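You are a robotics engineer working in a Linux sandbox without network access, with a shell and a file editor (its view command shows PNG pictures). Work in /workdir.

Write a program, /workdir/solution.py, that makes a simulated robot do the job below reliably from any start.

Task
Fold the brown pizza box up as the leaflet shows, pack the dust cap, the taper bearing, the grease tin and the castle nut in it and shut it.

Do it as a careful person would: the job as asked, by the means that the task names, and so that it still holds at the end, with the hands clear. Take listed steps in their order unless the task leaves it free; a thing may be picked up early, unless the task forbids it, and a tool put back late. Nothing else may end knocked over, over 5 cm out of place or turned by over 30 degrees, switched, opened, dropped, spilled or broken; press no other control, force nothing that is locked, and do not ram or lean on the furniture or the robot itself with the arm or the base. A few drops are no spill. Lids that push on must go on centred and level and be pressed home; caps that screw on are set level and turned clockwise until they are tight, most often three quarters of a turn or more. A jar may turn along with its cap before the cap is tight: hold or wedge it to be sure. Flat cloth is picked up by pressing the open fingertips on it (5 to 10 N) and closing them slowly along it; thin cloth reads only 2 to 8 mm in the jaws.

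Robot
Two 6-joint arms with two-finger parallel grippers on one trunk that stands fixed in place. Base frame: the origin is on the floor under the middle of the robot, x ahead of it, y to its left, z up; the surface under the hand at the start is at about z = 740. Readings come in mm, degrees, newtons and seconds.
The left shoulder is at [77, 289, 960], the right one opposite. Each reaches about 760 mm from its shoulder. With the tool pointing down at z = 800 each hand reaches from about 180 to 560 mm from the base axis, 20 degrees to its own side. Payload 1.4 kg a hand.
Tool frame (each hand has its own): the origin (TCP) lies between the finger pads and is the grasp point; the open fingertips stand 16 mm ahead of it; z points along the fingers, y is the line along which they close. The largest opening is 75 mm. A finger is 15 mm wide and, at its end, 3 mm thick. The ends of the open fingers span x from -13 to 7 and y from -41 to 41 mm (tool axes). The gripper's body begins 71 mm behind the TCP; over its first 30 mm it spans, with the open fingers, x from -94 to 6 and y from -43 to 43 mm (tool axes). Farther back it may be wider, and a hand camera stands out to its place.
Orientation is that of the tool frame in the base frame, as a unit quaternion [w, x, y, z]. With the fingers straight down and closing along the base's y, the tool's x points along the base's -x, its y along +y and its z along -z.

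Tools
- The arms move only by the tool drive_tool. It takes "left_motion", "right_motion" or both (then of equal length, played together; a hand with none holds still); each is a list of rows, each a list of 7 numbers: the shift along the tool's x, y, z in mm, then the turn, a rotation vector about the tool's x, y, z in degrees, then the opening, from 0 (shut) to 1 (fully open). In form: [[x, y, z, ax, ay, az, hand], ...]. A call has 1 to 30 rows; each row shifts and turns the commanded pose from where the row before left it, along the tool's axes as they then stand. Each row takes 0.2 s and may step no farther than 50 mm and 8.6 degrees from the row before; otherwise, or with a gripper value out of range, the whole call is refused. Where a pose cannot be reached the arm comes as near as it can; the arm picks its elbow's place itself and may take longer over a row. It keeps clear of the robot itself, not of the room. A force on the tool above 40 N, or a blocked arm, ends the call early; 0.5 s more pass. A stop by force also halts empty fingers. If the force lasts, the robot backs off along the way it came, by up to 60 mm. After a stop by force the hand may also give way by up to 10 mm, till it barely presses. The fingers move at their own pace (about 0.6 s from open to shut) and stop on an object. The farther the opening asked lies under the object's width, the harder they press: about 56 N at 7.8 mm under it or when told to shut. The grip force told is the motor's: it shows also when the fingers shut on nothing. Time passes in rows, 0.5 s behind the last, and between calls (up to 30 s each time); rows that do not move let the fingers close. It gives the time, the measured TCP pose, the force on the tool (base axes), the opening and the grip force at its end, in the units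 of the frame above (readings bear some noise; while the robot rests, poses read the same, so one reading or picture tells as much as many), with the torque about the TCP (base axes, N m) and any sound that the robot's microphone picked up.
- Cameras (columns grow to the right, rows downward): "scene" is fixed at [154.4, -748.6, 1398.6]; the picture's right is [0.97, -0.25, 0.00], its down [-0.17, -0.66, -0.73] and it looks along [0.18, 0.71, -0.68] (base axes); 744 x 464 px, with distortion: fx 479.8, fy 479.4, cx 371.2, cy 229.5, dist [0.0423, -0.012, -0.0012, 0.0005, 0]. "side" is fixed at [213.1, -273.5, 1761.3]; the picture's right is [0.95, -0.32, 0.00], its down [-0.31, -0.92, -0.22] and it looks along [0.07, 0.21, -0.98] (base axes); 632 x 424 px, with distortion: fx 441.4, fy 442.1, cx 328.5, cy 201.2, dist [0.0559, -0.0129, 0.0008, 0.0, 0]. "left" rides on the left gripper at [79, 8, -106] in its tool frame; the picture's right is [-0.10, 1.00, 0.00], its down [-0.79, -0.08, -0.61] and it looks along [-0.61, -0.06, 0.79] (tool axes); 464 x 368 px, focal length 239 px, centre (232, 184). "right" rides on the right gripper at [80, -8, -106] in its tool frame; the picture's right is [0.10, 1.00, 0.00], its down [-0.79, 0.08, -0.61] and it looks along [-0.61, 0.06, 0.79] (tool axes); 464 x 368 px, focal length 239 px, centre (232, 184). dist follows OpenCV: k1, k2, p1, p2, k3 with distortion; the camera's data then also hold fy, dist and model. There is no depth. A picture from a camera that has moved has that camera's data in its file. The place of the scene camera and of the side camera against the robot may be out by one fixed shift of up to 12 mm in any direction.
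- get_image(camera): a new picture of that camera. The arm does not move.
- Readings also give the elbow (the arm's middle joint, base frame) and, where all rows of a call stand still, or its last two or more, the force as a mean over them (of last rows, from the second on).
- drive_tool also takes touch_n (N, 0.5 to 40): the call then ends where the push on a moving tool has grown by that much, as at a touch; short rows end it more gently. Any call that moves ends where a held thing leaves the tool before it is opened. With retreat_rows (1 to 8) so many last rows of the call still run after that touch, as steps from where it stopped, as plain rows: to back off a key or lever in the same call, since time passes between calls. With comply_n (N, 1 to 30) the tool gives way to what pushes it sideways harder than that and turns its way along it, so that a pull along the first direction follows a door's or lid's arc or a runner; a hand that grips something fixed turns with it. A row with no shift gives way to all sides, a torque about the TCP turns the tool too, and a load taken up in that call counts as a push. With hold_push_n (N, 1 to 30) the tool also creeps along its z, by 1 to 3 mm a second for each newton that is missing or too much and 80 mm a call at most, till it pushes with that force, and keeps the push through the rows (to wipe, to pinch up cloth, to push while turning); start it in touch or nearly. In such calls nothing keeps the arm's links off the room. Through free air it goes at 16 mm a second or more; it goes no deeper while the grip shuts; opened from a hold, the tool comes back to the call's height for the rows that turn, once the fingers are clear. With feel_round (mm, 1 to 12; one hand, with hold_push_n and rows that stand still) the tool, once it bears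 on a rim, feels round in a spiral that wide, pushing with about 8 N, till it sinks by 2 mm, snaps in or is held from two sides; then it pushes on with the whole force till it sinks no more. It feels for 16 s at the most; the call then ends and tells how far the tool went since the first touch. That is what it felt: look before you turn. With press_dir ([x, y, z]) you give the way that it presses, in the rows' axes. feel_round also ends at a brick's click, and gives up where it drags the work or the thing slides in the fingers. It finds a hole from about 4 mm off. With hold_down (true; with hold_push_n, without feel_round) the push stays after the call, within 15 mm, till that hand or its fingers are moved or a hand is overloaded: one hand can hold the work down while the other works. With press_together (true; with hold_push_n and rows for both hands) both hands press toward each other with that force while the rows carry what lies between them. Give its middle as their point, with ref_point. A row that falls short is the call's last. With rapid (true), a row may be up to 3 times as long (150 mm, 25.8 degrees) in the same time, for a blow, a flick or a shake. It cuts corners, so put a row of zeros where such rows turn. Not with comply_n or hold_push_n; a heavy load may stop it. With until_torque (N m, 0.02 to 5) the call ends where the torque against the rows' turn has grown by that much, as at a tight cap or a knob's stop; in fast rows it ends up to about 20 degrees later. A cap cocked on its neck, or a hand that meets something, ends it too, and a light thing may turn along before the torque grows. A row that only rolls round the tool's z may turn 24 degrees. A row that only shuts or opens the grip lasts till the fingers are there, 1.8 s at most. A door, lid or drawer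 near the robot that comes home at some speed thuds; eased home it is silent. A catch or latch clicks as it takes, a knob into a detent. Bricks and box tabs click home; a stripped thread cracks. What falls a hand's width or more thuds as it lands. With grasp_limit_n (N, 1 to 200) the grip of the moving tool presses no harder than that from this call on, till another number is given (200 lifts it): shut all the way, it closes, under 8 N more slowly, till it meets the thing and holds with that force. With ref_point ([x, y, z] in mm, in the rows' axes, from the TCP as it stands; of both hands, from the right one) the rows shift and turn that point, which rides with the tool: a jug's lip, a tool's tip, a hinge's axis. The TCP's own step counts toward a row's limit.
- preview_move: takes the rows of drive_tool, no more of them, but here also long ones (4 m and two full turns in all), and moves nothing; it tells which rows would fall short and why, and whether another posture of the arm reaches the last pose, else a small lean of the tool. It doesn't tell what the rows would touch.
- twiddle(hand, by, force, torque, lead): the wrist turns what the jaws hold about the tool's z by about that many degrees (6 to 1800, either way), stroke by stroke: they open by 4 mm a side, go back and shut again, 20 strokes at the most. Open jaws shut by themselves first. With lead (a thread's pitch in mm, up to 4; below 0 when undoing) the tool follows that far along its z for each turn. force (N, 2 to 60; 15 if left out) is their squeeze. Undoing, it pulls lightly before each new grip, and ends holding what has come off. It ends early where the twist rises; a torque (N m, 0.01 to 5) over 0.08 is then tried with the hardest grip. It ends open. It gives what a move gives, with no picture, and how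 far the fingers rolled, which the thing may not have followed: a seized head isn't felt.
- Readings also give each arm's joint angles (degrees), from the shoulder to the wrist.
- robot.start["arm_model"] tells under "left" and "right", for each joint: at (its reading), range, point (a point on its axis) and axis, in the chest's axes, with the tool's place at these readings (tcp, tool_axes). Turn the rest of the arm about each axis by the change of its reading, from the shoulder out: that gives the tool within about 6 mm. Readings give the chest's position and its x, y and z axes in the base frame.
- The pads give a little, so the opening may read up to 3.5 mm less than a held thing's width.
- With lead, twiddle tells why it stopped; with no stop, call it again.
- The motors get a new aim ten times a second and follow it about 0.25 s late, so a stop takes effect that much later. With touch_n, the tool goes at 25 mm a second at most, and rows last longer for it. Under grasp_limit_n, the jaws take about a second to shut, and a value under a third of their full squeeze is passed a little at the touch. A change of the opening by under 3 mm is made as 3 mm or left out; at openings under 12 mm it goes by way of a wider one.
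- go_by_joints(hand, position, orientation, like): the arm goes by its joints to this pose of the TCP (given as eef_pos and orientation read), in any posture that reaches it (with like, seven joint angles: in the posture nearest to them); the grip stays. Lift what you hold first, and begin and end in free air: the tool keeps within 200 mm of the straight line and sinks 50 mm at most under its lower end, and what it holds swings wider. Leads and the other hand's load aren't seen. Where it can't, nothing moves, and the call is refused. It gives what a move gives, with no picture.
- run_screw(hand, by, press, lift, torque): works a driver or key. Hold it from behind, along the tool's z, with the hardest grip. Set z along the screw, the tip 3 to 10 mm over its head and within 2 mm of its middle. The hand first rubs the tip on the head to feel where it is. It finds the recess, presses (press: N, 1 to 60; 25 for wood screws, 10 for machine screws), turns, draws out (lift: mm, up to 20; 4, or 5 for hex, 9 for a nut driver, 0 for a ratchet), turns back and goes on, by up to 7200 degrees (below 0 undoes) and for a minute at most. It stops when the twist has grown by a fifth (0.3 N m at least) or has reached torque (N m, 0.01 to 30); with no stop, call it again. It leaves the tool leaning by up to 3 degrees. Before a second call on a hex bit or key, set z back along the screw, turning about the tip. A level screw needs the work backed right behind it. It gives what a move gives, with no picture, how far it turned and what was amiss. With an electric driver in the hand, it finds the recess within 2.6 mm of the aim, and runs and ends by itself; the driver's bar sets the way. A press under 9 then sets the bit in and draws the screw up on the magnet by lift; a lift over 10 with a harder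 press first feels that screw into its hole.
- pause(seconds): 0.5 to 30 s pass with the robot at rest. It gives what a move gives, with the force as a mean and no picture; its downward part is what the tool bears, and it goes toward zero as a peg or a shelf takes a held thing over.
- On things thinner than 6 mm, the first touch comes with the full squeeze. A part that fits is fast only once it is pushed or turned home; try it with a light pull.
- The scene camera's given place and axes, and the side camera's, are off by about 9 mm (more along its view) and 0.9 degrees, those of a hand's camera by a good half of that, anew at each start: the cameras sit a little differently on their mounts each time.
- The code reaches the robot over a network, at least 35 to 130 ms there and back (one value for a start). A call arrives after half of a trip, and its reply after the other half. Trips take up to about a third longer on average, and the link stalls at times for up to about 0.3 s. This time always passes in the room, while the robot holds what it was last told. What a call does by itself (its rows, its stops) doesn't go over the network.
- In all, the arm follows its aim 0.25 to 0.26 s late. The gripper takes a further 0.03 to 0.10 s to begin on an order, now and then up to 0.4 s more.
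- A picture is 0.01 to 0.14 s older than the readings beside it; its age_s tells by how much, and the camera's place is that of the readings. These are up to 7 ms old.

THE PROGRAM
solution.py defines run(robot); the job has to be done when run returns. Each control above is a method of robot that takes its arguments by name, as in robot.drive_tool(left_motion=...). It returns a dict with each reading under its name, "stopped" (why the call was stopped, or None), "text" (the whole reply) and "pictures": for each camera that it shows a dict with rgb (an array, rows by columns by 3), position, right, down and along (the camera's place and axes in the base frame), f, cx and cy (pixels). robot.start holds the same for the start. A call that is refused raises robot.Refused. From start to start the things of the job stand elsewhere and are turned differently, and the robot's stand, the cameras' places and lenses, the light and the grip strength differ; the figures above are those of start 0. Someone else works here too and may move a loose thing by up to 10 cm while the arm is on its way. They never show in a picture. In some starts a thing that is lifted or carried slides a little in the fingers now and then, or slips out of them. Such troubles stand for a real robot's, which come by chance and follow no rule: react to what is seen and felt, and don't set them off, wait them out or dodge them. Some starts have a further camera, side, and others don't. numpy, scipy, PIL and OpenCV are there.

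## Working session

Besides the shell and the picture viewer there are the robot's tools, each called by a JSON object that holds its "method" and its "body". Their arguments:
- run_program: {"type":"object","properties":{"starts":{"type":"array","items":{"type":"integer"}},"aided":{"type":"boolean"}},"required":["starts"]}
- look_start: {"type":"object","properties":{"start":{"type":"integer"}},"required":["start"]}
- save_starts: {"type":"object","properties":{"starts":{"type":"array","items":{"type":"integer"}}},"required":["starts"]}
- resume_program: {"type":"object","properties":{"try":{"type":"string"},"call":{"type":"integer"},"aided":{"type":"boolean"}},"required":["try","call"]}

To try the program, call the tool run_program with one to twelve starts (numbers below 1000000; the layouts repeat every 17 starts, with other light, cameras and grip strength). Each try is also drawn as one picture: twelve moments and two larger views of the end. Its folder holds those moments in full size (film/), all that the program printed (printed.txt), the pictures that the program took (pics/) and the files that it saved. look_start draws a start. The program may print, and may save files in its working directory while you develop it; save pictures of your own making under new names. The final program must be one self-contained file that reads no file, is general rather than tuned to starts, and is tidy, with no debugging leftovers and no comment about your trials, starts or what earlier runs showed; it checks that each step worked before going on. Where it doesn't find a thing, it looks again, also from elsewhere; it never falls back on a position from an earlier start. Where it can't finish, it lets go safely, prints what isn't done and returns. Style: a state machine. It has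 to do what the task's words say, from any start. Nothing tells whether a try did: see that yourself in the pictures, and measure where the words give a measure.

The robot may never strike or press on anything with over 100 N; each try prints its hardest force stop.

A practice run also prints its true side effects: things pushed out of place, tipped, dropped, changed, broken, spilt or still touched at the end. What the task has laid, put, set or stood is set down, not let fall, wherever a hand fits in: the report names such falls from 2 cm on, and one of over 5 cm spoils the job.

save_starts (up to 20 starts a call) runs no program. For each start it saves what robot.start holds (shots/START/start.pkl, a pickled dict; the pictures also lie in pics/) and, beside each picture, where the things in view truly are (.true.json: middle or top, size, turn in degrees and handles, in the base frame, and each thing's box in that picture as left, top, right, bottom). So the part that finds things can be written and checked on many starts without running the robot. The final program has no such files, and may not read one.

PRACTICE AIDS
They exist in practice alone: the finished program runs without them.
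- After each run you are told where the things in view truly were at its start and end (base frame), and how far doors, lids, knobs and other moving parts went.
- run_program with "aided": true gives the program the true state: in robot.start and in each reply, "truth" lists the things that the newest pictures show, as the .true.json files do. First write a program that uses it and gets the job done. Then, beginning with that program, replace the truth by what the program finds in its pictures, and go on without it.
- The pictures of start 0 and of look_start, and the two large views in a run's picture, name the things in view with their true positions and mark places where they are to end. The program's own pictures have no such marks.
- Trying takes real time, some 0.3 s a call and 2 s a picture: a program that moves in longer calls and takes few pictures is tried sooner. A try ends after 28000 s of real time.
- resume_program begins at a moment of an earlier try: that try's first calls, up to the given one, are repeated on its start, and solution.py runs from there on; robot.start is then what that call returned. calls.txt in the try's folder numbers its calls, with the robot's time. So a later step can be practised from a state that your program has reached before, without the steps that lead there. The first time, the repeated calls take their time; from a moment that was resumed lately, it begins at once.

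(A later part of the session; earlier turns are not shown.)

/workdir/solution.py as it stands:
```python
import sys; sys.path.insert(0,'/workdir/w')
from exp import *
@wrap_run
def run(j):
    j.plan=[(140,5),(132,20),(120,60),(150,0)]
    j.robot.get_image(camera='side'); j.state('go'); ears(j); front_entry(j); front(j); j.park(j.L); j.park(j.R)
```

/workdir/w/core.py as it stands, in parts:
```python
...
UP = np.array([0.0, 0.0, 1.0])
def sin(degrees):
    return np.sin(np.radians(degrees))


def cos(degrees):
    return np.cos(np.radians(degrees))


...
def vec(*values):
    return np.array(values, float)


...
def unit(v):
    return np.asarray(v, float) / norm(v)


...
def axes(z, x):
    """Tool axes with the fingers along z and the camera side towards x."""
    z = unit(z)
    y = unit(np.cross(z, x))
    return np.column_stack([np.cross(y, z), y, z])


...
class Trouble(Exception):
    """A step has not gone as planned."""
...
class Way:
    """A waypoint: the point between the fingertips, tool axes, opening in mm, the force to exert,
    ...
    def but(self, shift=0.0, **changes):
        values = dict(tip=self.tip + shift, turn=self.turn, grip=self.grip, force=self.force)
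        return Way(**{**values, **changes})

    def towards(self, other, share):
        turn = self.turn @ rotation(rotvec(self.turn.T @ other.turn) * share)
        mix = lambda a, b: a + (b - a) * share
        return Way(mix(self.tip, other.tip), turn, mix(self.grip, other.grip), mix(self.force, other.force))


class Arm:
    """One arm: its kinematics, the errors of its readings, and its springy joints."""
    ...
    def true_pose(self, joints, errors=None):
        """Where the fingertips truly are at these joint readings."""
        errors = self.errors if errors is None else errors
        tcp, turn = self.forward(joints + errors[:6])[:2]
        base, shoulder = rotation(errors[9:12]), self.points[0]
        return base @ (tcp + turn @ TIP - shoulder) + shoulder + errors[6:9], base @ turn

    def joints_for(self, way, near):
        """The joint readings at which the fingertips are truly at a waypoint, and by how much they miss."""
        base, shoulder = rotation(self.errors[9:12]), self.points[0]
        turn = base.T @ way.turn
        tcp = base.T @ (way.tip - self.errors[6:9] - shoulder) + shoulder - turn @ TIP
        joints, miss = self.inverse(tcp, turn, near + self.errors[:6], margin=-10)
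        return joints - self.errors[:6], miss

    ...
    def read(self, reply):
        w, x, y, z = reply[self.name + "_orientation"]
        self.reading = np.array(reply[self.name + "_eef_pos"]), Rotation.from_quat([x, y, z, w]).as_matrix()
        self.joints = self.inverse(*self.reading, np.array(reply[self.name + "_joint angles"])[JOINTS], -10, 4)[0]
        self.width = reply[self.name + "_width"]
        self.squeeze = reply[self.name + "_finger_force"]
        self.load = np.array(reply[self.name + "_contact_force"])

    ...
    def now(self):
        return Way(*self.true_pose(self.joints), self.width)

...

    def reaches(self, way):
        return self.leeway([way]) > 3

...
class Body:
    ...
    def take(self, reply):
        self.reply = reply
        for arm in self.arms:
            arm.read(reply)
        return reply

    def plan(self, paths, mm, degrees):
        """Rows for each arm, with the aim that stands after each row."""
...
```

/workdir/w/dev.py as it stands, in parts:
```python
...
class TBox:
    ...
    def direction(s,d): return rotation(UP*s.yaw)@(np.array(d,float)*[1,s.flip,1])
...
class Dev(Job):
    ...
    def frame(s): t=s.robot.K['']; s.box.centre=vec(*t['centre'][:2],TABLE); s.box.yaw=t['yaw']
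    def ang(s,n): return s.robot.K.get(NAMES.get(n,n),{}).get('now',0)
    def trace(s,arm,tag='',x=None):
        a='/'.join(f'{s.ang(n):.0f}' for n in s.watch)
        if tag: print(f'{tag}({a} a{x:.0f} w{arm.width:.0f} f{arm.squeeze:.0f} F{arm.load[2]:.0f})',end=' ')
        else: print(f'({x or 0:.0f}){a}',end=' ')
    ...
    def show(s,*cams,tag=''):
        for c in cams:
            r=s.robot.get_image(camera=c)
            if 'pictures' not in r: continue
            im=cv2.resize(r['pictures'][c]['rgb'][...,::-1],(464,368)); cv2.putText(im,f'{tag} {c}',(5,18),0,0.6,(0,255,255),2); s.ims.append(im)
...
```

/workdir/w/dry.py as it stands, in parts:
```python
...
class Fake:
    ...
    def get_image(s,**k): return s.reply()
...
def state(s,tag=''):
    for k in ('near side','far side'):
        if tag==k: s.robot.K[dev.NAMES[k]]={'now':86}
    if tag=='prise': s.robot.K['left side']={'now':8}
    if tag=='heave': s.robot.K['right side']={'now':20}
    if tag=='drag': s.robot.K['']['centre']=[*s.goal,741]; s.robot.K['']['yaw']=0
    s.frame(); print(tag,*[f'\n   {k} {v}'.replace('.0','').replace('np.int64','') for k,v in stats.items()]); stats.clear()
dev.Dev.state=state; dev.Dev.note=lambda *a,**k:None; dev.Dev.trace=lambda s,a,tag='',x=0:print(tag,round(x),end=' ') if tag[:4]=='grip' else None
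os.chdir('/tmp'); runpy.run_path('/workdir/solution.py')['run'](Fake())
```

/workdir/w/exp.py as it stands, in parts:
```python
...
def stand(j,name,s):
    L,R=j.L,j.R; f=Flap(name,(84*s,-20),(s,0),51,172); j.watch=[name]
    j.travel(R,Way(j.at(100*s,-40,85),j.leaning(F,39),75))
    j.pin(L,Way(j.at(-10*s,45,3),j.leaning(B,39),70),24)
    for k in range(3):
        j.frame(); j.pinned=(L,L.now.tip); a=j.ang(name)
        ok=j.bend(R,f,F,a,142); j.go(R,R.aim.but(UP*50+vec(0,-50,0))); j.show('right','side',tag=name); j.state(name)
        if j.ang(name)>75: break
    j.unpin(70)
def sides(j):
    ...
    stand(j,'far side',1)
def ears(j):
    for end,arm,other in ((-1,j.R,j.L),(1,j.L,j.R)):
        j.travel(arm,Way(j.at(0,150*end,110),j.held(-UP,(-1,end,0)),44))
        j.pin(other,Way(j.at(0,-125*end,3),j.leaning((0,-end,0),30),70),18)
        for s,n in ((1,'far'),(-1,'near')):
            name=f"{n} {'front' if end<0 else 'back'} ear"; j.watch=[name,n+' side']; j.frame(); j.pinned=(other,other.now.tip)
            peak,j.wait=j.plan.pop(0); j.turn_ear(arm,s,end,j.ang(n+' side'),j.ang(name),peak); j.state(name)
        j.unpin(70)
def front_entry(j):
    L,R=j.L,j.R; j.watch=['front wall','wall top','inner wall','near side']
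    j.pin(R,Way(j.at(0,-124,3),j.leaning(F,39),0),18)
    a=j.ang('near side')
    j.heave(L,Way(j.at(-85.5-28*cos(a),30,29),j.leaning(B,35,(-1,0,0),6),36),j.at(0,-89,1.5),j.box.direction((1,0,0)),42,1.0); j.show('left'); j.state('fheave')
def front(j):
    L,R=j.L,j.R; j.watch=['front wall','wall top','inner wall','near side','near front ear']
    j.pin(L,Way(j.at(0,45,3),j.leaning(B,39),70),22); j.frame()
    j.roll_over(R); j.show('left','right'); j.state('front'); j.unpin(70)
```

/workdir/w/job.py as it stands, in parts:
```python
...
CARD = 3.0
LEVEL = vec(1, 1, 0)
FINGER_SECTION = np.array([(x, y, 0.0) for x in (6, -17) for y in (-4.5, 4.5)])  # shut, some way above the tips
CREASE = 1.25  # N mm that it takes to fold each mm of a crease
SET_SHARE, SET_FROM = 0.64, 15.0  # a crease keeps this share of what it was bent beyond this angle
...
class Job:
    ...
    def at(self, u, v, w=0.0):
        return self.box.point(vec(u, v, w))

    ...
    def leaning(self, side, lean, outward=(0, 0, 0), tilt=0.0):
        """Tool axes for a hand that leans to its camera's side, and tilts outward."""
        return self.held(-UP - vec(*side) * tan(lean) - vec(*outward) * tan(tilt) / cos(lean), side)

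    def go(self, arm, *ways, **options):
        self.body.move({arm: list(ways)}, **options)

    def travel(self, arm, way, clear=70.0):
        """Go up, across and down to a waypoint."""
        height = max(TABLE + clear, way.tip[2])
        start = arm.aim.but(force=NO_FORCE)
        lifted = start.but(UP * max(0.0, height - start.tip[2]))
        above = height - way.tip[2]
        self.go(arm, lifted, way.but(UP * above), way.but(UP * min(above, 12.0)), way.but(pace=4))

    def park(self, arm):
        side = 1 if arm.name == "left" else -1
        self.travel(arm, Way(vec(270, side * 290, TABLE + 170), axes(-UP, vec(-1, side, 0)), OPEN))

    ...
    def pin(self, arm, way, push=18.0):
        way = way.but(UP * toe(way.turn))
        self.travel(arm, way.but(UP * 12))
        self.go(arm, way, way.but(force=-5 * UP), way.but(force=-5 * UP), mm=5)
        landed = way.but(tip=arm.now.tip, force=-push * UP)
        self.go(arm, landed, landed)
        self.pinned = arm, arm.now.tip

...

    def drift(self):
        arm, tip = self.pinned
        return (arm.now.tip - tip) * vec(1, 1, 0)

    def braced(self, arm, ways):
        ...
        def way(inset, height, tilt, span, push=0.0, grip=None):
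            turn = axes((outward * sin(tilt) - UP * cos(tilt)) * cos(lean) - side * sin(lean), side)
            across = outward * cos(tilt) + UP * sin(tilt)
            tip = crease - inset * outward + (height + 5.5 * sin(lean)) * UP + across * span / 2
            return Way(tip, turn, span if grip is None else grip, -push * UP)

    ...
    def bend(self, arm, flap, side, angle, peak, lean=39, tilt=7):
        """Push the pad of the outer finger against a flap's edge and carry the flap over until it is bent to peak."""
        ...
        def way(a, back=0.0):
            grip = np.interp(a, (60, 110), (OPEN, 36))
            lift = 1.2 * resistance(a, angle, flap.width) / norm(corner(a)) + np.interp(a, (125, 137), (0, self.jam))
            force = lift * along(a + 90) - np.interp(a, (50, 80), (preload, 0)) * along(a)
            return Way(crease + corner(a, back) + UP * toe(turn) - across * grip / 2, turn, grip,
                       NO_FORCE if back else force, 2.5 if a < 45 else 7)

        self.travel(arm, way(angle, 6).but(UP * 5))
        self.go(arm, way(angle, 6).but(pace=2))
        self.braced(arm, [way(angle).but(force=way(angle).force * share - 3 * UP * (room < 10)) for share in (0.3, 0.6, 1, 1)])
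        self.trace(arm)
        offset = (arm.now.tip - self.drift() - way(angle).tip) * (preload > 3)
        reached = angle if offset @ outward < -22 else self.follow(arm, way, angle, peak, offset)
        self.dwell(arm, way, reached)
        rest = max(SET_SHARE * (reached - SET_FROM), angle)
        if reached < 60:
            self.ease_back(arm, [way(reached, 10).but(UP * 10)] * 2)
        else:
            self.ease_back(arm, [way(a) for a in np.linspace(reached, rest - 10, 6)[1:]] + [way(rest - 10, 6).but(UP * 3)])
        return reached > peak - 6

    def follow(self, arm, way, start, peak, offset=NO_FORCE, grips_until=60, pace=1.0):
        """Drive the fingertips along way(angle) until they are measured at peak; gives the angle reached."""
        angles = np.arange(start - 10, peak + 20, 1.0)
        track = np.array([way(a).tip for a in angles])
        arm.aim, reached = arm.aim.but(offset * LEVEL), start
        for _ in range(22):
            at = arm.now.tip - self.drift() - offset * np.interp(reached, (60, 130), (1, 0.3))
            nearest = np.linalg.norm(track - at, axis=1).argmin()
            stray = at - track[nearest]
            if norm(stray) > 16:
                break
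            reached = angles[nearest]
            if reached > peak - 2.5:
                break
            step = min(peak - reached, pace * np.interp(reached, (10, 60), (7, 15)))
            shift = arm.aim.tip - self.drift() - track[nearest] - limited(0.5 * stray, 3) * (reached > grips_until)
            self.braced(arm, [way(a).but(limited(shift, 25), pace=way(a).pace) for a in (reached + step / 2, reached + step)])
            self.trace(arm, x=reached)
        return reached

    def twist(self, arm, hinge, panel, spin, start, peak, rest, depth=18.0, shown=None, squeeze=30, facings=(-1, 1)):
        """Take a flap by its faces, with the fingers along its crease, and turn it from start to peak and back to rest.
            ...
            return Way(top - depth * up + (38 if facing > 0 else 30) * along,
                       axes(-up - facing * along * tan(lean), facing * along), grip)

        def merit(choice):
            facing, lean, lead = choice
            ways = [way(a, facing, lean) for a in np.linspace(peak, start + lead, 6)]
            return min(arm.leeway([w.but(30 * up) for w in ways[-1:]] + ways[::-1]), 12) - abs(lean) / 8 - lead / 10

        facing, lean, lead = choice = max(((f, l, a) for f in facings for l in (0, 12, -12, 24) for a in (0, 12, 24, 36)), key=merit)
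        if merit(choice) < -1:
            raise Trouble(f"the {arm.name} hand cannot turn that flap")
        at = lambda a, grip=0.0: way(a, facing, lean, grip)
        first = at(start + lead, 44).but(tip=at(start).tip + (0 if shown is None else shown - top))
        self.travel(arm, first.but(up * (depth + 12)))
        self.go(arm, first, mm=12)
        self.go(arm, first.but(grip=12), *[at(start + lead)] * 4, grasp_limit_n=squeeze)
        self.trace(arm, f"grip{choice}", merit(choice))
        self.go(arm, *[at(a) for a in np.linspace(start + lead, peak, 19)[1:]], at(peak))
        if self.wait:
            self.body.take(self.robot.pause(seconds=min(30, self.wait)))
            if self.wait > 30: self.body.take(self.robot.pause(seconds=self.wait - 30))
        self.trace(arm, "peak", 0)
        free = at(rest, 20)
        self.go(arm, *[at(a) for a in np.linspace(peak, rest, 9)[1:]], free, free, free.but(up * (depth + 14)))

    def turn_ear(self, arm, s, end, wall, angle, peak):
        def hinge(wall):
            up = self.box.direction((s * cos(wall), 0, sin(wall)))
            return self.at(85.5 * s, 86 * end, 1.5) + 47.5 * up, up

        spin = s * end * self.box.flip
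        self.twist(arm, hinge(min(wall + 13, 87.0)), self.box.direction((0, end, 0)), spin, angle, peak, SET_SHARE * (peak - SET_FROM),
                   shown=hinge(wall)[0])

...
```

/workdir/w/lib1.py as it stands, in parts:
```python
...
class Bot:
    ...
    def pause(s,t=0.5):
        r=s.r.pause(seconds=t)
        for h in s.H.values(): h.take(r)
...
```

{"method": "resume_program", "body": {"try": "045_start7", "call": 211, "aided": true}}

```text
start 7: the program ran to its end; ended at 526 s after 76 calls; force stops 1, the hardest at 44 N; side effects: kit box is still touched; kit box front is still touched; kit box roll is still touched; kit box inner is still touched; picture: runs/046_start7/film.png
truly, at the start (base frame, mm): brown pizza box middle [433.0, -53.0, 741.0], turned 0.0 degrees; dust cap middle [291.0, -372.0, 749.0], turned -15.0 degrees; brown pizza box inside top [433.0, -51.0, 743.0], turned 0.0 degrees; taper bearing middle [398.0, -391.0, 749.0], turned -2.0 degrees; grease tin middle [548.0, 400.0, 749.0], turned -127.0 degrees; castle nut middle [306.0, 323.0, 749.0], turned 110.0 degrees; brown pizza box left front ear middle [323.0, -167.0, 741.0], turned to -0.0 degrees (shut 90.0, open 0.0); brown pizza box wall top middle [433.0, -196.0, 741.0], turned to -0.0 degrees (shut 90.0, open 0.0); brown pizza box front wall middle [433.0, -168.0, 741.0], turned to -0.0 degrees (shut 90.0, open 0.0); brown pizza box inner wall middle [432.0, -225.0, 741.0], turned to -0.0 degrees (shut 90.0, open 0.0); brown pizza box left side middle [323.0, -52.0, 741.0], turned to 0.0 degrees (shut 90.0, open 0.0); brown pizza box left back ear middle [324.0, 62.0, 741.0], turned to 0.0 degrees (shut 90.0, open 0.0); brown pizza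 box right front ear middle [542.0, -168.0, 741.0], turned to -0.0 degrees (shut 90.0, open 0.0); brown pizza box left lid wing middle [335.0, 175.0, 741.0], turned to 0.0 degrees (shut 90.0, open 0.0); brown pizza box back wall middle [434.0, 62.0, 741.0], turned to -0.0 degrees (shut 90.0, open 0.0); brown pizza box right side middle [543.0, -53.0, 741.0], turned to 0.0 degrees (shut 90.0, open 0.0)
truly, at the end (base frame, mm): brown pizza box middle [374.0, -52.0, 741.0], turned -2.0 degrees; dust cap middle [291.0, -372.0, 749.0], turned -15.0 degrees; brown pizza box inside top [374.0, -50.0, 743.0], turned -2.0 degrees; taper bearing middle [398.0, -391.0, 749.0], turned -2.0 degrees; grease tin middle [548.0, 400.0, 749.0], turned -127.0 degrees; castle nut middle [306.0, 323.0, 749.0], turned 110.0 degrees; brown pizza box wall top middle [371.0, -138.0, 795.0], turned to 42.7 degrees (shut 90.0, open 0.0); brown pizza box inner wall middle [372.0, -112.0, 791.0], turned to 62.0 degrees (shut 90.0, open 0.0); brown pizza box front wall middle [371.0, -141.0, 767.0], turned to 90.1 degrees (shut 90.0, open 0.0); brown pizza box back wall middle [377.0, 63.0, 742.0], turned to 0.1 degrees (shut 90.0, open 0.0); brown pizza box left front ear middle [313.0, -134.0, 770.0], turned to 93.2 degrees (shut 90.0, open 0.0); brown pizza box right back ear middle [436.0, 42.0, 769.0], turned to 69.1 degrees (shut 90.0, open 0.0); brown pizza box left back ear middle [316.0, 47.0, 770.0], turned to 66.6 degrees (shut 90.0, open 0.0); brown pizza box right front ear middle [428.0, -138.0, 770.0], turned to 92.3 degrees (shut 90.0, open 0.0); brown pizza box right side middle [460.0, -55.0, 767.0], turned to 84.6 degrees (shut 90.0, open 0.0); brown pizza box left side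 middle [287.0, -49.0, 767.0], turned to 83.6 degrees (shut 90.0, open 0.0)
truly, parts that move: brown pizza box left front ear turns from 90 (shut) to 0 (open) degrees: -0 at the start, -32.7 to 131.3 on the way, 93.2 at the end; brown pizza box wall top turns from 90 (shut) to 0 (open) degrees: -0 at the start, -0 to 51.9 on the way, 42.7 at the end; brown pizza box front wall turns from 90 (shut) to 0 (open) degrees: -0 at the start, -0.8 to 92.6 on the way, 90.1 at the end; brown pizza box inner wall turns from 90 (shut) to 0 (open) degrees: -0 at the start, -0 to 62.7 on the way, 62 at the end; brown pizza box left side turns from 90 (shut) to 0 (open) degrees: 0 at the start, 0 to 148.2 on the way, 83.6 at the end; brown pizza box left back ear turns from 90 (shut) to 0 (open) degrees: 0 at the start, -32.6 to 148.5 on the way, 66.6 at the end; brown pizza box right front ear turns from 90 (shut) to 0 (open) degrees: -0 at the start, -68.4 to 138.6 on the way, 92.3 at the end; brown pizza box left lid wing turns from 90 (shut) to 0 (open) degrees: 0 at the start, 0 to 0.1 on the way, 0.1 at the end

# 2 go [384.0, -57.0, 742.0] -2.0 0 {'lfer': -13, 'lse': 87, 'rse': 90, 'rber': -32, 'lber': -13}
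grip(1, 0, 0)(-33/88 a12 w2 f30 F0) peak(139/86 a0 w2 f30 F-1) 
# 14 far front ear [383.0, -57.0, 742.0] -3.0 0 {'lfer': -13, 'lse': 87, 'rse': 86, 'rber': -32, 'lber': -13, 'rfer': 81}
grip(-1, 0, 24)(12/87 a10 w2 f26 F0) peak(131/86 a0 w2 f26 F3) 
# 21 near front ear [380.0, -57.0, 742.0] -3.0 0 {'lfer': 77, 'lse': 86, 'rse': 86, 'rber': -32, 'lber': -13, 'rfer': 81}
grip(1, 12, 24)(-7/87 a8 w2 f30 F0) peak(119/85 a0 w2 f31 F-2) 
# 35 far back ear [378.0, -55.0, 742.0] -2.0 0 {'lfer': 77, 'lse': 86, 'rse': 85, 'rber': 69, 'lber': -13, 'rfer': 81}
grip(-1, 0, 36)(23/87 a8 w2 f30 F0) peak(148/87 a0 w2 f30 F2) 
# 41 near back ear [377.0, -55.0, 742.0] -2.0 0 {'lfer': 77, 'lse': 87, 'rse': 85, 'rber': 69, 'lber': 78, 'rfer': 81}
(0)37/5/-0/83 
# 54 fheave [375.0, -53.0, 742.0] -2.0 0 {'lfer': 78, 'lse': 83, 'rse': 85, 'rber': 69, 'lber': 77, 'fwl': 15, 'rfer': 80}
(40, 10)[-2. -3. -2.](37/6/5/83/78 a0 w0 f28 F-4) (70, 40)[-3. -0. -1.](80/7/6/81/87 a0 w38 f0 F-1) (85, 66)[-3. -1.  3.](92/29/12/81/105 a0 w44 f0 F4) (90, 90)[-4. -1.  5.](93/52/25/81/105 a0 w41 f0 F8) (90, 115)[-5.  2. 13.](92/42/51/82/104 a0 w34 f0 F21) (90, 140)[-8.  6. 17.](92/42/54/83/104 a0 w28 f2 F32) 
ERR Trouble('stopped in row 2 (right hand): the force on the tool passed its limit at 44 N (the readings are from after the stop); the commanded pose is now the measured one') [('run', 6), ('front', 39), ('roll_over', 270), ('braced', 82), ('move', 28), ('move', 249)]

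# 76 end [374.0, -52.0, 741.0] -2.0 0 {'lfer': 93, 'lse': 84, 'rse': 85, 'rber': 69, 'lber': 67, 'fwl': 90, 'wtp': 43, 'iwl': 62, 'rfer': 92}
```

```bash
cd /workdir
python3 - <<'E'
s=open('/workdir/w/job.py').read()
s=s.replace('''        if self.wait:
            self.body.take(self.robot.pause(seconds=min(30, self.wait)))
            if self.wait > 30: self.body.take(self.robot.pause(seconds=self.wait - 30))
''','''        self.dwell()
''')
s=s.replace("        self.dwell(arm, way, reached)\n","        self.dwell()\n        self.trace(arm, 'peak', reached)\n")
s=s.replace("np.interp(a, (125, 137), (0, self.jam))","np.interp(a, (125, 145), (0, 13))")
s=s.replace('''    def drift(self):
        arm, tip = self.pinned
        return (arm.now.tip - tip) * vec(1, 1, 0)
''','''    def dwell(self):
        """Give a bent crease time to take its set."""
        self.body.take(self.robot.pause(seconds=4))

    def drift(self):
        """How far the blank has slid since it was pinned."""
        arm, tip = self.pinned
        return (arm.now.tip - tip - FLEX * arm.aim.force) * LEVEL
''')
s=s.replace("LEVEL = vec(1, 1, 0)\n","LEVEL = vec(1, 1, 0)\nFLEX = 0.5  # mm by which the readings run ahead of the fingertips for each newton asked for\n")
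s=s.replace("at = arm.now.tip - self.drift() - offset * np.interp(reached, (60, 130), (1, 0.3))","at = arm.now.tip - self.drift() - offset * np.interp(reached, (60, 130), (1, 0.7))")
s=s.replace("np.interp(reached, (10, 60), (7, 15))","np.interp(reached, (10, 60, 115, 135), (7, 15, 15, 5))").replace("for _ in range(22):","for _ in range(26):")
s=s.replace('''        self.twist(arm, hinge(min(wall + 13, 87.0)), self.box''','''        top, up = hinge(90.0)
        self.twist(arm, (top - self.box.direction((2.5 * s, 0, 0)), up), self.box''')
open('/workdir/w/job.py','w').write(s)
s=open('/workdir/w/exp.py').read()
s=s.replace("peak,j.wait=j.plan.pop(0); j.turn_ear(arm,s,end,j.ang(n+' side'),j.ang(name),peak);","j.turn_ear(arm,s,end,j.ang(n+' side'),j.ang(name),150);")
s=s.replace("j.bend(R,f,F,a,142)","j.bend(R,f,F,a,160+4*k)").replace("if j.ang(name)>75: break","if j.ang(name)>89.5: break").replace("j.show('right','side',tag=name)","j.robot.get_image(camera='side')")
s=s.replace("j.watch=[name]\n    j.travel","j.watch=[name,name[:-4]+'front ear']\n    j.travel")
s=s.replace("Way(j.at(-85.5-28*cos(a),30,29),j.leaning(B,35,(-1,0,0),6),36)","Way(j.at(-83,30,29),j.leaning(B,35),36)")
s=s.replace("j.pin(L,Way(j.at(0,45,3),j.leaning(B,39),70),22)","j.pin(L,Way(j.at(0,35,3),j.leaning(B,39),30),22)")
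open('/workdir/w/exp.py','w').write(s)
open('/workdir/solution.py','w').write('''import sys; sys.path.insert(0,'/workdir/w')
from exp import *
@wrap_run
def run(j):
    sides(j); ears(j); front_entry(j); front(j); j.park(j.L); j.park(j.R)
''')
E
sed -i "s/{'now':86}/{'now':92}/" w/dry.py; python3 w/dry.py 2>&1 | cut -c1-170 | grep -v "^   " 
```

```text
drag 
prise 
near side 
heave 
far side 
grip(1, 0, 0) 12 far front ear 
grip(-1, 0, 12) 11 near front ear 
grip(1, 0, 0) 12 far back ear 
grip(-1, 0, 24) 10 near back ear 
fheave 
front 
end 
```

{"method": "run_program", "body": {"starts": [7], "aided": true}}

```text
start 7: the program ran to its end; ended at 243 s after 122 calls; force stops 0; side effects: kit box front is still touched; picture: runs/047_start7/film.png
truly, at the start (base frame, mm): brown pizza box middle [433.0, -53.0, 741.0], turned 0.0 degrees; dust cap middle [291.0, -372.0, 749.0], turned -15.0 degrees; brown pizza box inside top [433.0, -51.0, 743.0], turned 0.0 degrees; taper bearing middle [398.0, -391.0, 749.0], turned -2.0 degrees; grease tin middle [548.0, 400.0, 749.0], turned -127.0 degrees; castle nut middle [306.0, 323.0, 749.0], turned 110.0 degrees; brown pizza box left front ear middle [323.0, -167.0, 741.0], turned to -0.0 degrees (shut 90.0, open 0.0); brown pizza box wall top middle [433.0, -196.0, 741.0], turned to -0.0 degrees (shut 90.0, open 0.0); brown pizza box front wall middle [433.0, -168.0, 741.0], turned to -0.0 degrees (shut 90.0, open 0.0); brown pizza box inner wall middle [432.0, -225.0, 741.0], turned to -0.0 degrees (shut 90.0, open 0.0); brown pizza box left side middle [323.0, -52.0, 741.0], turned to 0.0 degrees (shut 90.0, open 0.0); brown pizza box left back ear middle [324.0, 62.0, 741.0],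 turned to 0.0 degrees (shut 90.0, open 0.0); brown pizza box right front ear middle [542.0, -168.0, 741.0], turned to -0.0 degrees (shut 90.0, open 0.0); brown pizza box left lid wing middle [335.0, 175.0, 741.0], turned to 0.0 degrees (shut 90.0, open 0.0); brown pizza box back wall middle [434.0, 62.0, 741.0], turned to -0.0 degrees (shut 90.0, open 0.0); brown pizza box right side middle [543.0, -53.0, 741.0], turned to 0.0 degrees (shut 90.0, open 0.0)
truly, at the end (base frame, mm): brown pizza box middle [376.0, -59.0, 742.0], turned -3.0 degrees; dust cap middle [291.0, -372.0, 749.0], turned -15.0 degrees; brown pizza box inside top [376.0, -57.0, 743.0], turned -3.0 degrees; taper bearing middle [398.0, -391.0, 749.0], turned -2.0 degrees; grease tin middle [548.0, 400.0, 749.0], turned -127.0 degrees; castle nut middle [306.0, 323.0, 749.0], turned 110.0 degrees; brown pizza box wall top middle [368.0, -202.0, 741.0], turned to 0.4 degrees (shut 90.0, open 0.0); brown pizza box front wall middle [370.0, -174.0, 741.0], turned to -0.0 degrees (shut 90.0, open 0.0); brown pizza box inner wall middle [367.0, -231.0, 742.0], turned to -0.0 degrees (shut 90.0, open 0.0); brown pizza box right back ear middle [436.0, 27.0, 767.0], turned to 83.3 degrees (shut 90.0, open 0.0); brown pizza box left front ear middle [317.0, -143.0, 767.0], turned to 86.7 degrees (shut 90.0, open 0.0); brown pizza box right front ear middle [426.0, -150.0, 767.0], turned to 85.7 degrees (shut 90.0, open 0.0); brown pizza box back wall middle [382.0, 56.0, 742.0], turned to 0.0 degrees (shut 90.0, open 0.0); brown pizza box right side middle [460.0, -63.0, 767.0], turned to 89.8 degrees (shut 90.0, open 0.0); brown pizza box left back ear middle [279.0, 54.0, 767.0], turned to -40.0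 degrees (shut 90.0, open 0.0); brown pizza box left side middle [292.0, -55.0, 767.0], turned to 89.7 degrees (shut 90.0, open 0.0)
truly, parts that move: brown pizza box left front ear turns from 90 (shut) to 0 (open) degrees: -0 at the start, -76 to 149.6 on the way, 86.7 at the end; brown pizza box wall top turns from 90 (shut) to 0 (open) degrees: -0 at the start, -0 to 0.4 on the way, 0.4 at the end; brown pizza box front wall turns from 90 (shut) to 0 (open) degrees: -0 at the start, -0 to 1.7 on the way, -0 at the end; brown pizza box inner wall turns from 90 (shut) to 0 (open) degrees: -0 at the start, -0 to -0 on the way, -0 at the end; brown pizza box left side turns from 90 (shut) to 0 (open) degrees: 0 at the start, 0 to 160.1 on the way, 89.7 at the end; brown pizza box left back ear turns from 90 (shut) to 0 (open) degrees: 0 at the start, -75.9 to 0.1 on the way, -40 at the end; brown pizza box right front ear turns from 90 (shut) to 0 (open) degrees: -0 at the start, -70.4 to 147.8 on the way, 85.7 at the end; brown pizza box left lid wing turns from 90 (shut) to 0 (open) degrees: 0 at the start, 0 to 0.1 on the way, 0.1 at the end

# 11 drag [376.0, -58.0, 742.0] -4.0 0 {}
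closed(-0 a16 w69 f11 F17) r(9 a13 w52 f0 F12) 
# 17 prise [376.0, -58.0, 742.0] -4.0 0 {'lse': 9}
(0)9/0 (9)14/0 (14)21/0 (22)31/0 (33)40/0 (42)52/0 (54)67/0 (71)86/0 (90)98/0 (98)115/0 (115)133/-0 (134)140/-8 (141)145/-23 (147)151/-42 (153)160/-74 peak(160/-76 a161 w35 f0 F13) 
# 43 near side [378.0, -59.0, 741.0] -3.0 0 {'lfer': -41, 'lse': 94, 'lber': -41}
(0)87/37 
# 56 heave [377.0, -57.0, 742.0] -3.0 0 {'lfer': -41, 'lse': 94, 'lber': -41, 'rse': 15}
(0)15/0 (15)22/0 (22)30/0 (30)39/0 (40)49/0 (50)68/0 (74)87/0 (90)99/0 (96)117/0 (116)135/-1 (134)139/-8 (141)143/-17 (146)145/-24 (149)146/-27 (151)148/-30 (153)150/-39 peak(158/-70 a158 w36 f2 F11) 
# 83 far side [377.0, -58.0, 741.0] -3.0 0 {'lfer': -41, 'lse': 94, 'lber': -41, 'rfer': -37, 'rse': 93, 'rber': -37}
grip(1, 0, 0)(-37/92 a12 w2 f31 F1) peak(148/90 a0 w2 f31 F0) 
# 96 far front ear [377.0, -58.0, 742.0] -3.0 0 {'lfer': -41, 'lse': 94, 'lber': -41, 'rfer': 86, 'rse': 90, 'rber': -37}
grip(-1, -12, 36)(-4/90 a1 w2 f30 F1) peak(150/90 a0 w2 f30 F-2) 
# 104 near front ear [376.0, -59.0, 741.0] -3.0 0 {'lfer': 87, 'lse': 90, 'lber': -40, 'rfer': 86, 'rse': 90, 'rber': -37}
grip(1, 0, 0)(-36/90 a12 w2 f30 F-0) peak(144/90 a0 w3 f32 F1) 
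# 117 far back ear [376.0, -59.0, 742.0] -3.0 0 {'lfer': 87, 'lse': 90, 'lber': -40, 'rfer': 86, 'rse': 90, 'rber': 83}

ERR Trouble('the left hand cannot turn that flap') [('run', 5), ('ears', 29), ('turn_ear', 249), ('twist', 229)]

# 122 end [376.0, -59.0, 742.0] -3.0 0 {'lfer': 87, 'lse': 90, 'lber': -40, 'rfer': 86, 'rse': 90, 'rber': 83}
```

```bash
cd /workdir; sed -n '102,110p' runs/047*/calls.txt | tr '\n' ';'; python3 - <<'E'
s=open('/workdir/w/job.py').read()
s=s.replace('''for a in (0, 12, 24, 36)), key=merit)
        if merit(choice) < -1:
            raise Trouble(f"the {arm.name} hand cannot turn that flap")
''','''for a in (0, 12, 24)), key=merit)
        if merit(choice) < 0:
            if peak - start < 110:
                raise Trouble(f"the {arm.name} hand cannot turn that flap")
            half = start + 90
            for angles in ((start, half, SET_SHARE * (half - SET_FROM)), (SET_SHARE * (half - SET_FROM), peak, rest)):
                self.twist(arm, hinge, panel, spin, *angles, depth, shown, squeeze, facings)
            return
''')
open('/workdir/w/job.py','w').write(s)
s=open('/workdir/w/exp.py').read()
s=s.replace('''def ears(j):
    for end,arm,other in ((-1,j.R,j.L),(1,j.L,j.R)):''','''def ears(j,first=0):
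    for end,arm,other in ((-1,j.R,j.L),(1,j.L,j.R))[first:]:''').replace("j.ang(name),150)","j.ang(name),153)")
open('/workdir/w/exp.py','w').write(s)
open('/workdir/solution.py','w').write('''import sys; sys.path.insert(0,'/workdir/w')
from exp import *
@wrap_run
def run(j):
    j.robot.get_image(camera='side'); j.state('go'); ears(j,1); front_entry(j); front(j); j.park(j.L); j.park(j.R)
''')
E
python3 w/dry.py runs/047_start7/last.pkl 2>&1 | cut -c1-170 | grep -v "^   " 
```

```text
102 195.3 s pause;103 200.2 s drive_tool;104 200.3 s get_image;105 202.5 s drive_tool;106 205.5 s drive_tool;107 210.3 s drive_tool;108 212.0 s drive_tool;109 213.4 s drive_tool;110 218.6 s drive_tool;go
grip(1, 0, 0) 12 far back ear 
grip(1, 0, 0) 12 grip(-1, 0, 0) 12 near back ear 
fheave 
front 
end 
```

{"method": "resume_program", "body": {"try": "047_start7", "call": 105, "aided": true}}

```text
start 7: the program ran to its end; ended at 215 s after 11 calls; force stops 0; side effects: kit box front is still touched; picture: runs/048_start7/film.png
truly, at the start (base frame, mm): brown pizza box middle [433.0, -53.0, 741.0], turned 0.0 degrees; dust cap middle [291.0, -372.0, 749.0], turned -15.0 degrees; brown pizza box inside top [433.0, -51.0, 743.0], turned 0.0 degrees; taper bearing middle [398.0, -391.0, 749.0], turned -2.0 degrees; grease tin middle [548.0, 400.0, 749.0], turned -127.0 degrees; castle nut middle [306.0, 323.0, 749.0], turned 110.0 degrees; brown pizza box left front ear middle [323.0, -167.0, 741.0], turned to -0.0 degrees (shut 90.0, open 0.0); brown pizza box wall top middle [433.0, -196.0, 741.0], turned to -0.0 degrees (shut 90.0, open 0.0); brown pizza box front wall middle [433.0, -168.0, 741.0], turned to -0.0 degrees (shut 90.0, open 0.0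); brown pizza box inner wall middle [432.0, -225.0, 741.0], turned to -0.0 degrees (shut 90.0, open 0.0); brown pizza box left side middle [323.0, -52.0, 741.0], turned to 0.0 degrees (shut 90.0, open 0.0); brown pizza box left back ear middle [324.0, 62.0, 741.0], turned to 0.0 degrees (shut 90.0, open 0.0); brown pizza box right front ear middle [542.0, -168.0, 741.0], turned to -0.0 degrees (shut 90.0, open 0.0); brown pizza box left lid wing middle [335.0, 175.0, 741.0], turned to 0.0 degrees (shut 90.0, open 0.0); brown pizza box back wall middle [434.0, 62.0, 741.0], turned to -0.0 degrees (shut 90.0, open 0.0); brown pizza box right side middle [543.0, -53.0, 741.0], turned to 0.0 degrees (shut 90.0, open 0.0)
truly, at the end (base frame, mm): brown pizza box middle [376.0, -59.0, 742.0], turned -3.0 degrees; dust cap middle [291.0, -372.0, 749.0], turned -15.0 degrees; brown pizza box inside top [376.0, -57.0, 743.0], turned -3.0 degrees; taper bearing middle [398.0, -391.0, 749.0], turned -2.0 degrees; grease tin middle [548.0, 400.0, 749.0], turned -127.0 degrees; castle nut middle [306.0, 323.0, 749.0], turned 110.0 degrees; brown pizza box wall top middle [368.0, -203.0, 741.0], turned to 0.2 degrees (shut 90.0, open 0.0); brown pizza box front wall middle [370.0, -174.0, 741.0], turned to -0.0 degrees (shut 90.0, open 0.0); brown pizza box inner wall middle [367.0, -231.0, 742.0], turned to -0.0 degrees (shut 90.0, open 0.0); brown pizza box left front ear middle [317.0, -143.0, 767.0], turned to 86.8 degrees (shut 90.0, open 0.0); brown pizza box right front ear middle [426.0, -150.0, 767.0], turned to 85.7 degrees (shut 90.0, open 0.0); brown pizza box back wall middle [382.0, 56.0, 742.0], turned to -0.0 degrees (shut 90.0, open 0.0); brown pizza box lid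 middle [388.0, 165.0, 742.0], turned to 0.0 degrees (shut 90.0, open 0.0); brown pizza box right back ear middle [483.0, 44.0, 767.0], turned to -37.0 degrees (shut 90.0, open 0.0); brown pizza box left back ear middle [279.0, 54.0, 767.0], turned to -40.0 degrees (shut 90.0, open 0.0); brown pizza box left side middle [292.0, -55.0, 767.0], turned to 89.8 degrees (shut 90.0, open 0.0)
truly, parts that move: brown pizza box left front ear turns from 90 (shut) to 0 (open) degrees: -0 at the start, -76 to 149.6 on the way, 86.8 at the end; brown pizza box wall top turns from 90 (shut) to 0 (open) degrees: -0 at the start, -0 to 0.2 on the way, 0.2 at the end; brown pizza box front wall turns from 90 (shut) to 0 (open) degrees: -0 at the start, -0 to 1.7 on the way, -0 at the end; brown pizza box inner wall turns from 90 (shut) to 0 (open) degrees: -0 at the start, -0 to -0 on the way, -0 at the end; brown pizza box left side turns from 90 (shut) to 0 (open) degrees: 0 at the start, 0 to 160.1 on the way, 89.8 at the end; brown pizza box left back ear turns from 90 (shut) to 0 (open) degrees: 0 at the start, -75.9 to 0.1 on the way, -40 at the end; brown pizza box right front ear turns from 90 (shut) to 0 (open) degrees: -0 at the start, -70.4 to 147.8 on the way, 85.7 at the end; brown pizza box left lid wing turns from 90 (shut) to 0 (open) degrees: 0 at the start, 0 to 0.1 on the way, 0.1 at the end

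# 2 go [376.0, -59.0, 742.0] -3.0 0 {'lfer': 87, 'lse': 90, 'rfer': 86, 'lber': -40, 'rber': -37}

ERR Trouble('the left hand cannot reach [512.  56. 817.] [ 32.  80.   9.  94.  88. -82.]') [('run', 5), ('ears', 29), ('turn_ear', 254), ('twist', 237), ('travel', 53), ('go', 45), ('move', 28), ('move', 241), ('plan', 224), ('solve', 192)]

# 11 end [376.0, -59.0, 742.0] -3.0 0 {'lfer': 87, 'lse': 90, 'rfer': 86, 'lber': -40, 'rber': -37}
```

```bash
cd /workdir; python3 - <<'E'
s=open('/workdir/w/job.py').read()
s=s.replace('''        self.go(arm, lifted, way.but(UP * above), way.but(UP * min(above, 12.0)), way.but(pace=4))
''','''        self.go(arm, lifted, *arm.swing(lifted, way.but(UP * above)), way.but(UP * min(above, 12.0)), way.but(pace=4))
''')
open('/workdir/w/job.py','w').write(s)
s=open('/workdir/w/core.py').read()
s=s.replace('''    def reaches(self, way):''','''    def swing(self, start, end):
        """Waypoints from start to end along which the joints move evenly and the fingertips do not sink."""
        first = self.joints_for(start, self.aim_joints)[0]
        last = self.joints_for(end, first * vec(1, 1, 1, 1, 1, 0))[0]
        count, ways = 1 + int(np.abs(last - first).max() / 14), []
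        for share in np.arange(1, count) / count:
            tip, turn = self.true_pose(first + share * (last - first))
            tip[2] = max(tip[2], min(start.tip[2], end.tip[2]))
            ways.append(start.towards(end, share).but(tip=tip, turn=turn))
        return ways + [end]

    def reaches(self, way):''')
open('/workdir/w/core.py','w').write(s)
E
python3 w/dry.py runs/048_start7/last.pkl 2>&1 | cut -c1-170 | grep -v "^   "; python3 - <<'E'
import sys; sys.path.insert(0,'/workdir/w')
from dev import *
st,cal=pickle.load(open('/workdir/w/cal7.pkl','rb'))
a=Arm(st,'left'); a.errors=np.array(cal['left'][:12]); print(a.errors)
for x,y,z,az in((495,52,770,50),(495,52,800,50),(495,52,817,50),(512,56,817,50),(495,52,800,230)):
    print(x,y,z,az,*a.joints_for(Way(vec(x,y,z),axes(-UP,vec(cos(az),sin(az),0)),0),a.joints))
E
```

```text
go

ERR Trouble('the left hand cannot reach [513.  62. 818.] [ 31.  73.  22.  87.  88. -83.]') [('run', 5), ('ears', 29), ('turn_ear', 254), ('twist', 237), ('travel', 53), (
end 
[  0.1   1.   -0.3  -2.8   1.6  -2.2 -14.   -3.7   0.5   0.2  -1.   -0.1]
495 52 770 50 [ 33.3  63.9  51.3  67.7  87.7 -94.4] 0.0006496905901805861
495 52 800 50 [ 33.2  62.2  47.7  73.   87.7 -94.4] 0.0007691276992366693
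495 52 817 50 [ 33.2  61.7  44.9  76.3  87.7 -94.4] 0.0009982368218486044
512 56 817 50 [ 31.8  68.   32.6  82.3  87.7 -95.8] 0.019563142584606646
495 52 800 230 [23.6 71.3 30.1 81.6 87.8 76. ] 0.007669631781773994
```

```bash
cd /workdir; python3 - <<'E'
s=open('/workdir/w/core.py').read()
s=s.replace('''            tip[2] = max(tip[2], min(start.tip[2], end.tip[2]))
            ways.append(start.towards(end, share).but(tip=tip, turn=turn))
''','''            tip[2] = max(tip[2], min(start.tip[2], end.tip[2]))
            way = start.towards(end, share).but(tip=tip, turn=turn)
            for _ in range(8):
                if self.joints_for(way, first + share * (last - first))[0][3] > self.limits[3, 1] - 4:
                    way = way.but(6 * unit((self.points[0] - tip) * vec(1, 1, 0)))
            ways.append(way)
''')
open('/workdir/w/core.py','w').write(s)
E
python3 w/dry.py runs/048_start7/last.pkl 2>&1 | cut -c1-170 | grep -v "^   "
```

```text
go

ERR Trouble('the left hand cannot reach [523.  57. 814.] [ 31.  83.   3.  96.  88. -90.]') [('run', 5), ('ears', 29), ('turn_ear', 254), ('twist', 237), ('travel', 53), (
end 
```

```bash
cd /workdir; cp w/core.py /tmp/core.bak; sed -i 's/^        return ways + \[end\]/        print(first,last,[w.tip.round() for w in ways+[end]]); return ways + [end]/' w/core.py; python3 w/dry.py runs/048_start7/last.pkl 2>&1 | cut -c1-600 | tail -5; cp /tmp/core.bak w/core.py
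```

```text
ERR Trouble('the left hand cannot reach [523.  57. 814.] [ 31.  83.   3.  96.  88. -90.]') [('run', 5), ('ears', 29), ('turn_ear', 254), ('twist', 237), ('travel', 53), ('go', 45), ('move', 28), ('move', 19), ('plan', 239), ('solve', 30), ('solve', 207)]
end 
   left {'margin': [5, (4), [494, 67, 828]], 'elbow': 33, 'plat': [174, [384, 91, 850]], 'table': [147, [507, 64, 818]], 'hands': [135, [458, 76, 839]]} 
   right {'margin': [45, (6), [369, -184, 746]], 'elbow': 116, 'plat': [140, [366, -186, 766]], 'table': [53, [369, -184, 746]], 'hands': [135, [369, -184, 810]]}
```

```bash
cd /workdir; python3 - <<'E'
s=open('/workdir/w/core.py').read()
a=s.index("            way = start.towards(end, share).but(tip=tip, turn=turn)"); b=s.index("        return ways + [end]")
s=s[:a]+"            ways.append(start.towards(end, share).but(tip=tip, turn=turn))\n"+s[b:]
open('/workdir/w/core.py','w').write(s)
s=open('/workdir/w/dev.py').read()
s=s.replace(".get('now',0)\n",".get('now',90 if 'side' in n or 'ear' in n else 0)\n",1)
open('/workdir/w/dev.py','w').write(s)
E
python3 w/dry.py runs/048_start7/last.pkl 2>&1 | cut -c1-170 | grep -v "^   "
```

```text
go
grip(1, 0, 0) 12 far back ear 
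grip(1, 0, 0) 12 grip(-1, 0, 0) 12 near back ear 
fheave 
front 
end 
```

{"method": "resume_program", "body": {"try": "047_start7", "call": 105, "aided": true}}

```text
start 7: the program ran to its end; ended at 363 s after 73 calls; force stops 0; side effects: none; picture: runs/049_start7/film.png
truly, at the start (base frame, mm): brown pizza box middle [433.0, -53.0, 741.0], turned 0.0 degrees; dust cap middle [291.0, -372.0, 749.0], turned -15.0 degrees; brown pizza box inside top [433.0, -51.0, 743.0], turned 0.0 degrees; taper bearing middle [398.0, -391.0, 749.0], turned -2.0 degrees; grease tin middle [548.0, 400.0, 749.0], turned -127.0 degrees; castle nut middle [306.0, 323.0, 749.0], turned 110.0 degrees; brown pizza box left front ear middle [323.0, -167.0, 741.0], turned to -0.0 degrees (shut 90.0, open 0.0); brown pizza box wall top middle [433.0, -196.0, 741.0], turned to -0.0 degrees (shut 90.0, open 0.0); brown pizza box front wall middle [433.0, -168.0, 741.0], turned to -0.0 degrees (shut 90.0, open 0.0); brown pizza box inner wall middle [432.0, -225.0, 741.0], turned to -0.0 degrees (shut 90.0, open 0.0); brown pizza box left side middle [323.0, -52.0, 741.0], turned to 0.0 degrees (shut 90.0, open 0.0); brown pizza box left back ear middle [324.0, 62.0, 741.0], turned to 0.0 degrees (shut 90.0, open 0.0); brown pizza box right front ear middle [542.0, -168.0, 741.0], turned to -0.0 degrees (shut 90.0, open 0.0); brown pizza box left lid wing middle [335.0, 175.0, 741.0], turned to 0.0 degrees (shut 90.0, open 0.0); brown pizza box back wall middle [434.0, 62.0, 741.0], turned to -0.0 degrees (shut 90.0, open 0.0); brown pizza box right side middle [543.0, -53.0, 741.0], turned to 0.0 degrees (shut 90.0, open 0.0)
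truly, at the end (base frame, mm): brown pizza box middle [376.0, -55.0, 742.0], turned -2.0 degrees; dust cap middle [291.0, -372.0, 749.0], turned -15.0 degrees; brown pizza box inside top [376.0, -54.0, 743.0], turned -2.0 degrees; taper bearing middle [398.0, -391.0, 749.0], turned -2.0 degrees; grease tin middle [548.0, 400.0, 749.0], turned -127.0 degrees; castle nut middle [306.0, 323.0, 749.0], turned 110.0 degrees; brown pizza box inner wall middle [373.0, -156.0, 805.0], turned to 30.6 degrees (shut 90.0, open 0.0); brown pizza box wall top middle [372.0, -175.0, 785.0], turned to 54.0 degrees (shut 90.0, open 0.0); brown pizza box left lid wing middle [285.0, 176.0, 742.0], turned to 0.1 degrees (shut 90.0, open 0.0); brown pizza box lid flap middle [389.0, 274.0, 741.0], turned to 0.0 degrees (shut 90.0, open 0.0); brown pizza box left front ear middle [318.0, -140.0, 767.0], turned to 87.3 degrees (shut 90.0, open 0.0); brown pizza box front wall middle [372.0, -160.0, 762.0], turned to 51.4 degrees (shut 90.0, open 0.0); brown pizza box lid middle [385.0, 169.0, 742.0], turned to -0.0 degrees (shut 90.0, open 0.0); brown pizza box right front ear middle [428.0, -144.0, 767.0], turned to 87.3 degrees (shut 90.0, open 0.0); brown pizza box left side middle [292.0, -52.0, 767.0], turned to 90.0 degrees (shut 90.0, open 0.0); brown pizza box right lid wing middle [484.0, 168.0, 742.0], turned to 1.3 degrees (shut 90.0, open 0.0)
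truly, parts that move: brown pizza box left front ear turns from 90 (shut) to 0 (open) degrees: -0 at the start, -0 to 90.1 on the way, 87.3 at the end; brown pizza box wall top turns from 90 (shut) to 0 (open) degrees: -0 at the start, -0 to 98.3 on the way, 54 at the end; brown pizza box front wall turns from 90 (shut) to 0 (open) degrees: -0 at the start, -0.2 to 90.5 on the way, 51.4 at the end; brown pizza box inner wall turns from 90 (shut) to 0 (open) degrees: -0 at the start, -0 to 60.5 on the way, 30.6 at the end; brown pizza box left side turns from 90 (shut) to 0 (open) degrees: 0 at the start, 0 to 90.7 on the way, 90 at the end; brown pizza box left back ear turns from 90 (shut) to 0 (open) degrees: 0 at the start, -40.5 to 151.6 on the way, 88 at the end; brown pizza box right front ear turns from 90 (shut) to 0 (open) degrees: -0 at the start, -0 to 90.1 on the way, 87.3 at the end; brown pizza box left lid wing turns from 90 (shut) to 0 (open) degrees: 0 at the start, 0 to 0.1 on the way, 0.1 at the end

# 2 go [376.0, -59.0, 742.0] -3.0 0 {'lfer': 87, 'lse': 90, 'rfer': 86, 'lber': -40, 'rber': -37}
grip(1, 0, 0)(-36/90 a12 w2 f30 F0) peak(153/90 a0 w2 f30 F-0) 
# 14 far back ear [375.0, -59.0, 742.0] -3.0 0 {'lfer': 87, 'lse': 90, 'rfer': 86, 'lber': -40, 'rber': 89, 'rse': 89}
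grip(1, 0, 0)(-40/91 a12 w2 f30 F1) peak(48/90 a0 w2 f31 F-0) grip(-1, 0, 0)(22/90 a12 w2 f30 F-0) peak(152/90 a0 w2 f30 F2) 
# 29 near back ear [376.0, -58.0, 742.0] -3.0 0 {'lfer': 87, 'lse': 90, 'rfer': 86, 'lber': 88, 'rber': 89, 'rse': 89}
(0)38/2/-0/90 
# 42 fheave [376.0, -55.0, 742.0] -2.0 0 {'lfer': 86, 'fwl': 16, 'lse': 90, 'rfer': 85, 'lber': 88, 'rber': 89, 'rse': 89}
(40, 10)[-1.  1. -1.](39/6/5/90/86 a0 w0 f26 F-2) (70, 40)[-1.  2.  3.](82/7/6/90/89 a0 w37 f0 F1) (85, 66)[-2.  2.  4.](90/37/12/90/90 a0 w46 f0 F2) (90, 90)[-2.  4.  3.](90/71/12/90/90 a0 w40 f1 F4) (90, 115)[-2.  6.  3.](90/93/12/90/90 a0 w37 f0 F6) (90, 140)[-2.  5.  5.](90/98/30/90/90 a0 w29 f2 F10) (90, 165)[-3.  5.  7.](90/97/60/90/90 a0 w17 f8 F12) pinch(90/97/60/90/90 a0 w17 f26 F24) 
# 65 front [376.0, -55.0, 741.0] -2.0 0 {'lfer': 87, 'fwl': 51, 'wtp': 54, 'lse': 90, 'rfer': 87, 'lber': 88, 'rber': 89, 'iwl': 31, 'rse': 90}

# 73 end [376.0, -55.0, 742.0] -2.0 0 {'lfer': 87, 'fwl': 51, 'wtp': 54, 'lse': 90, 'rfer': 87, 'lber': 88, 'rber': 89, 'iwl': 31, 'rse': 90}
```

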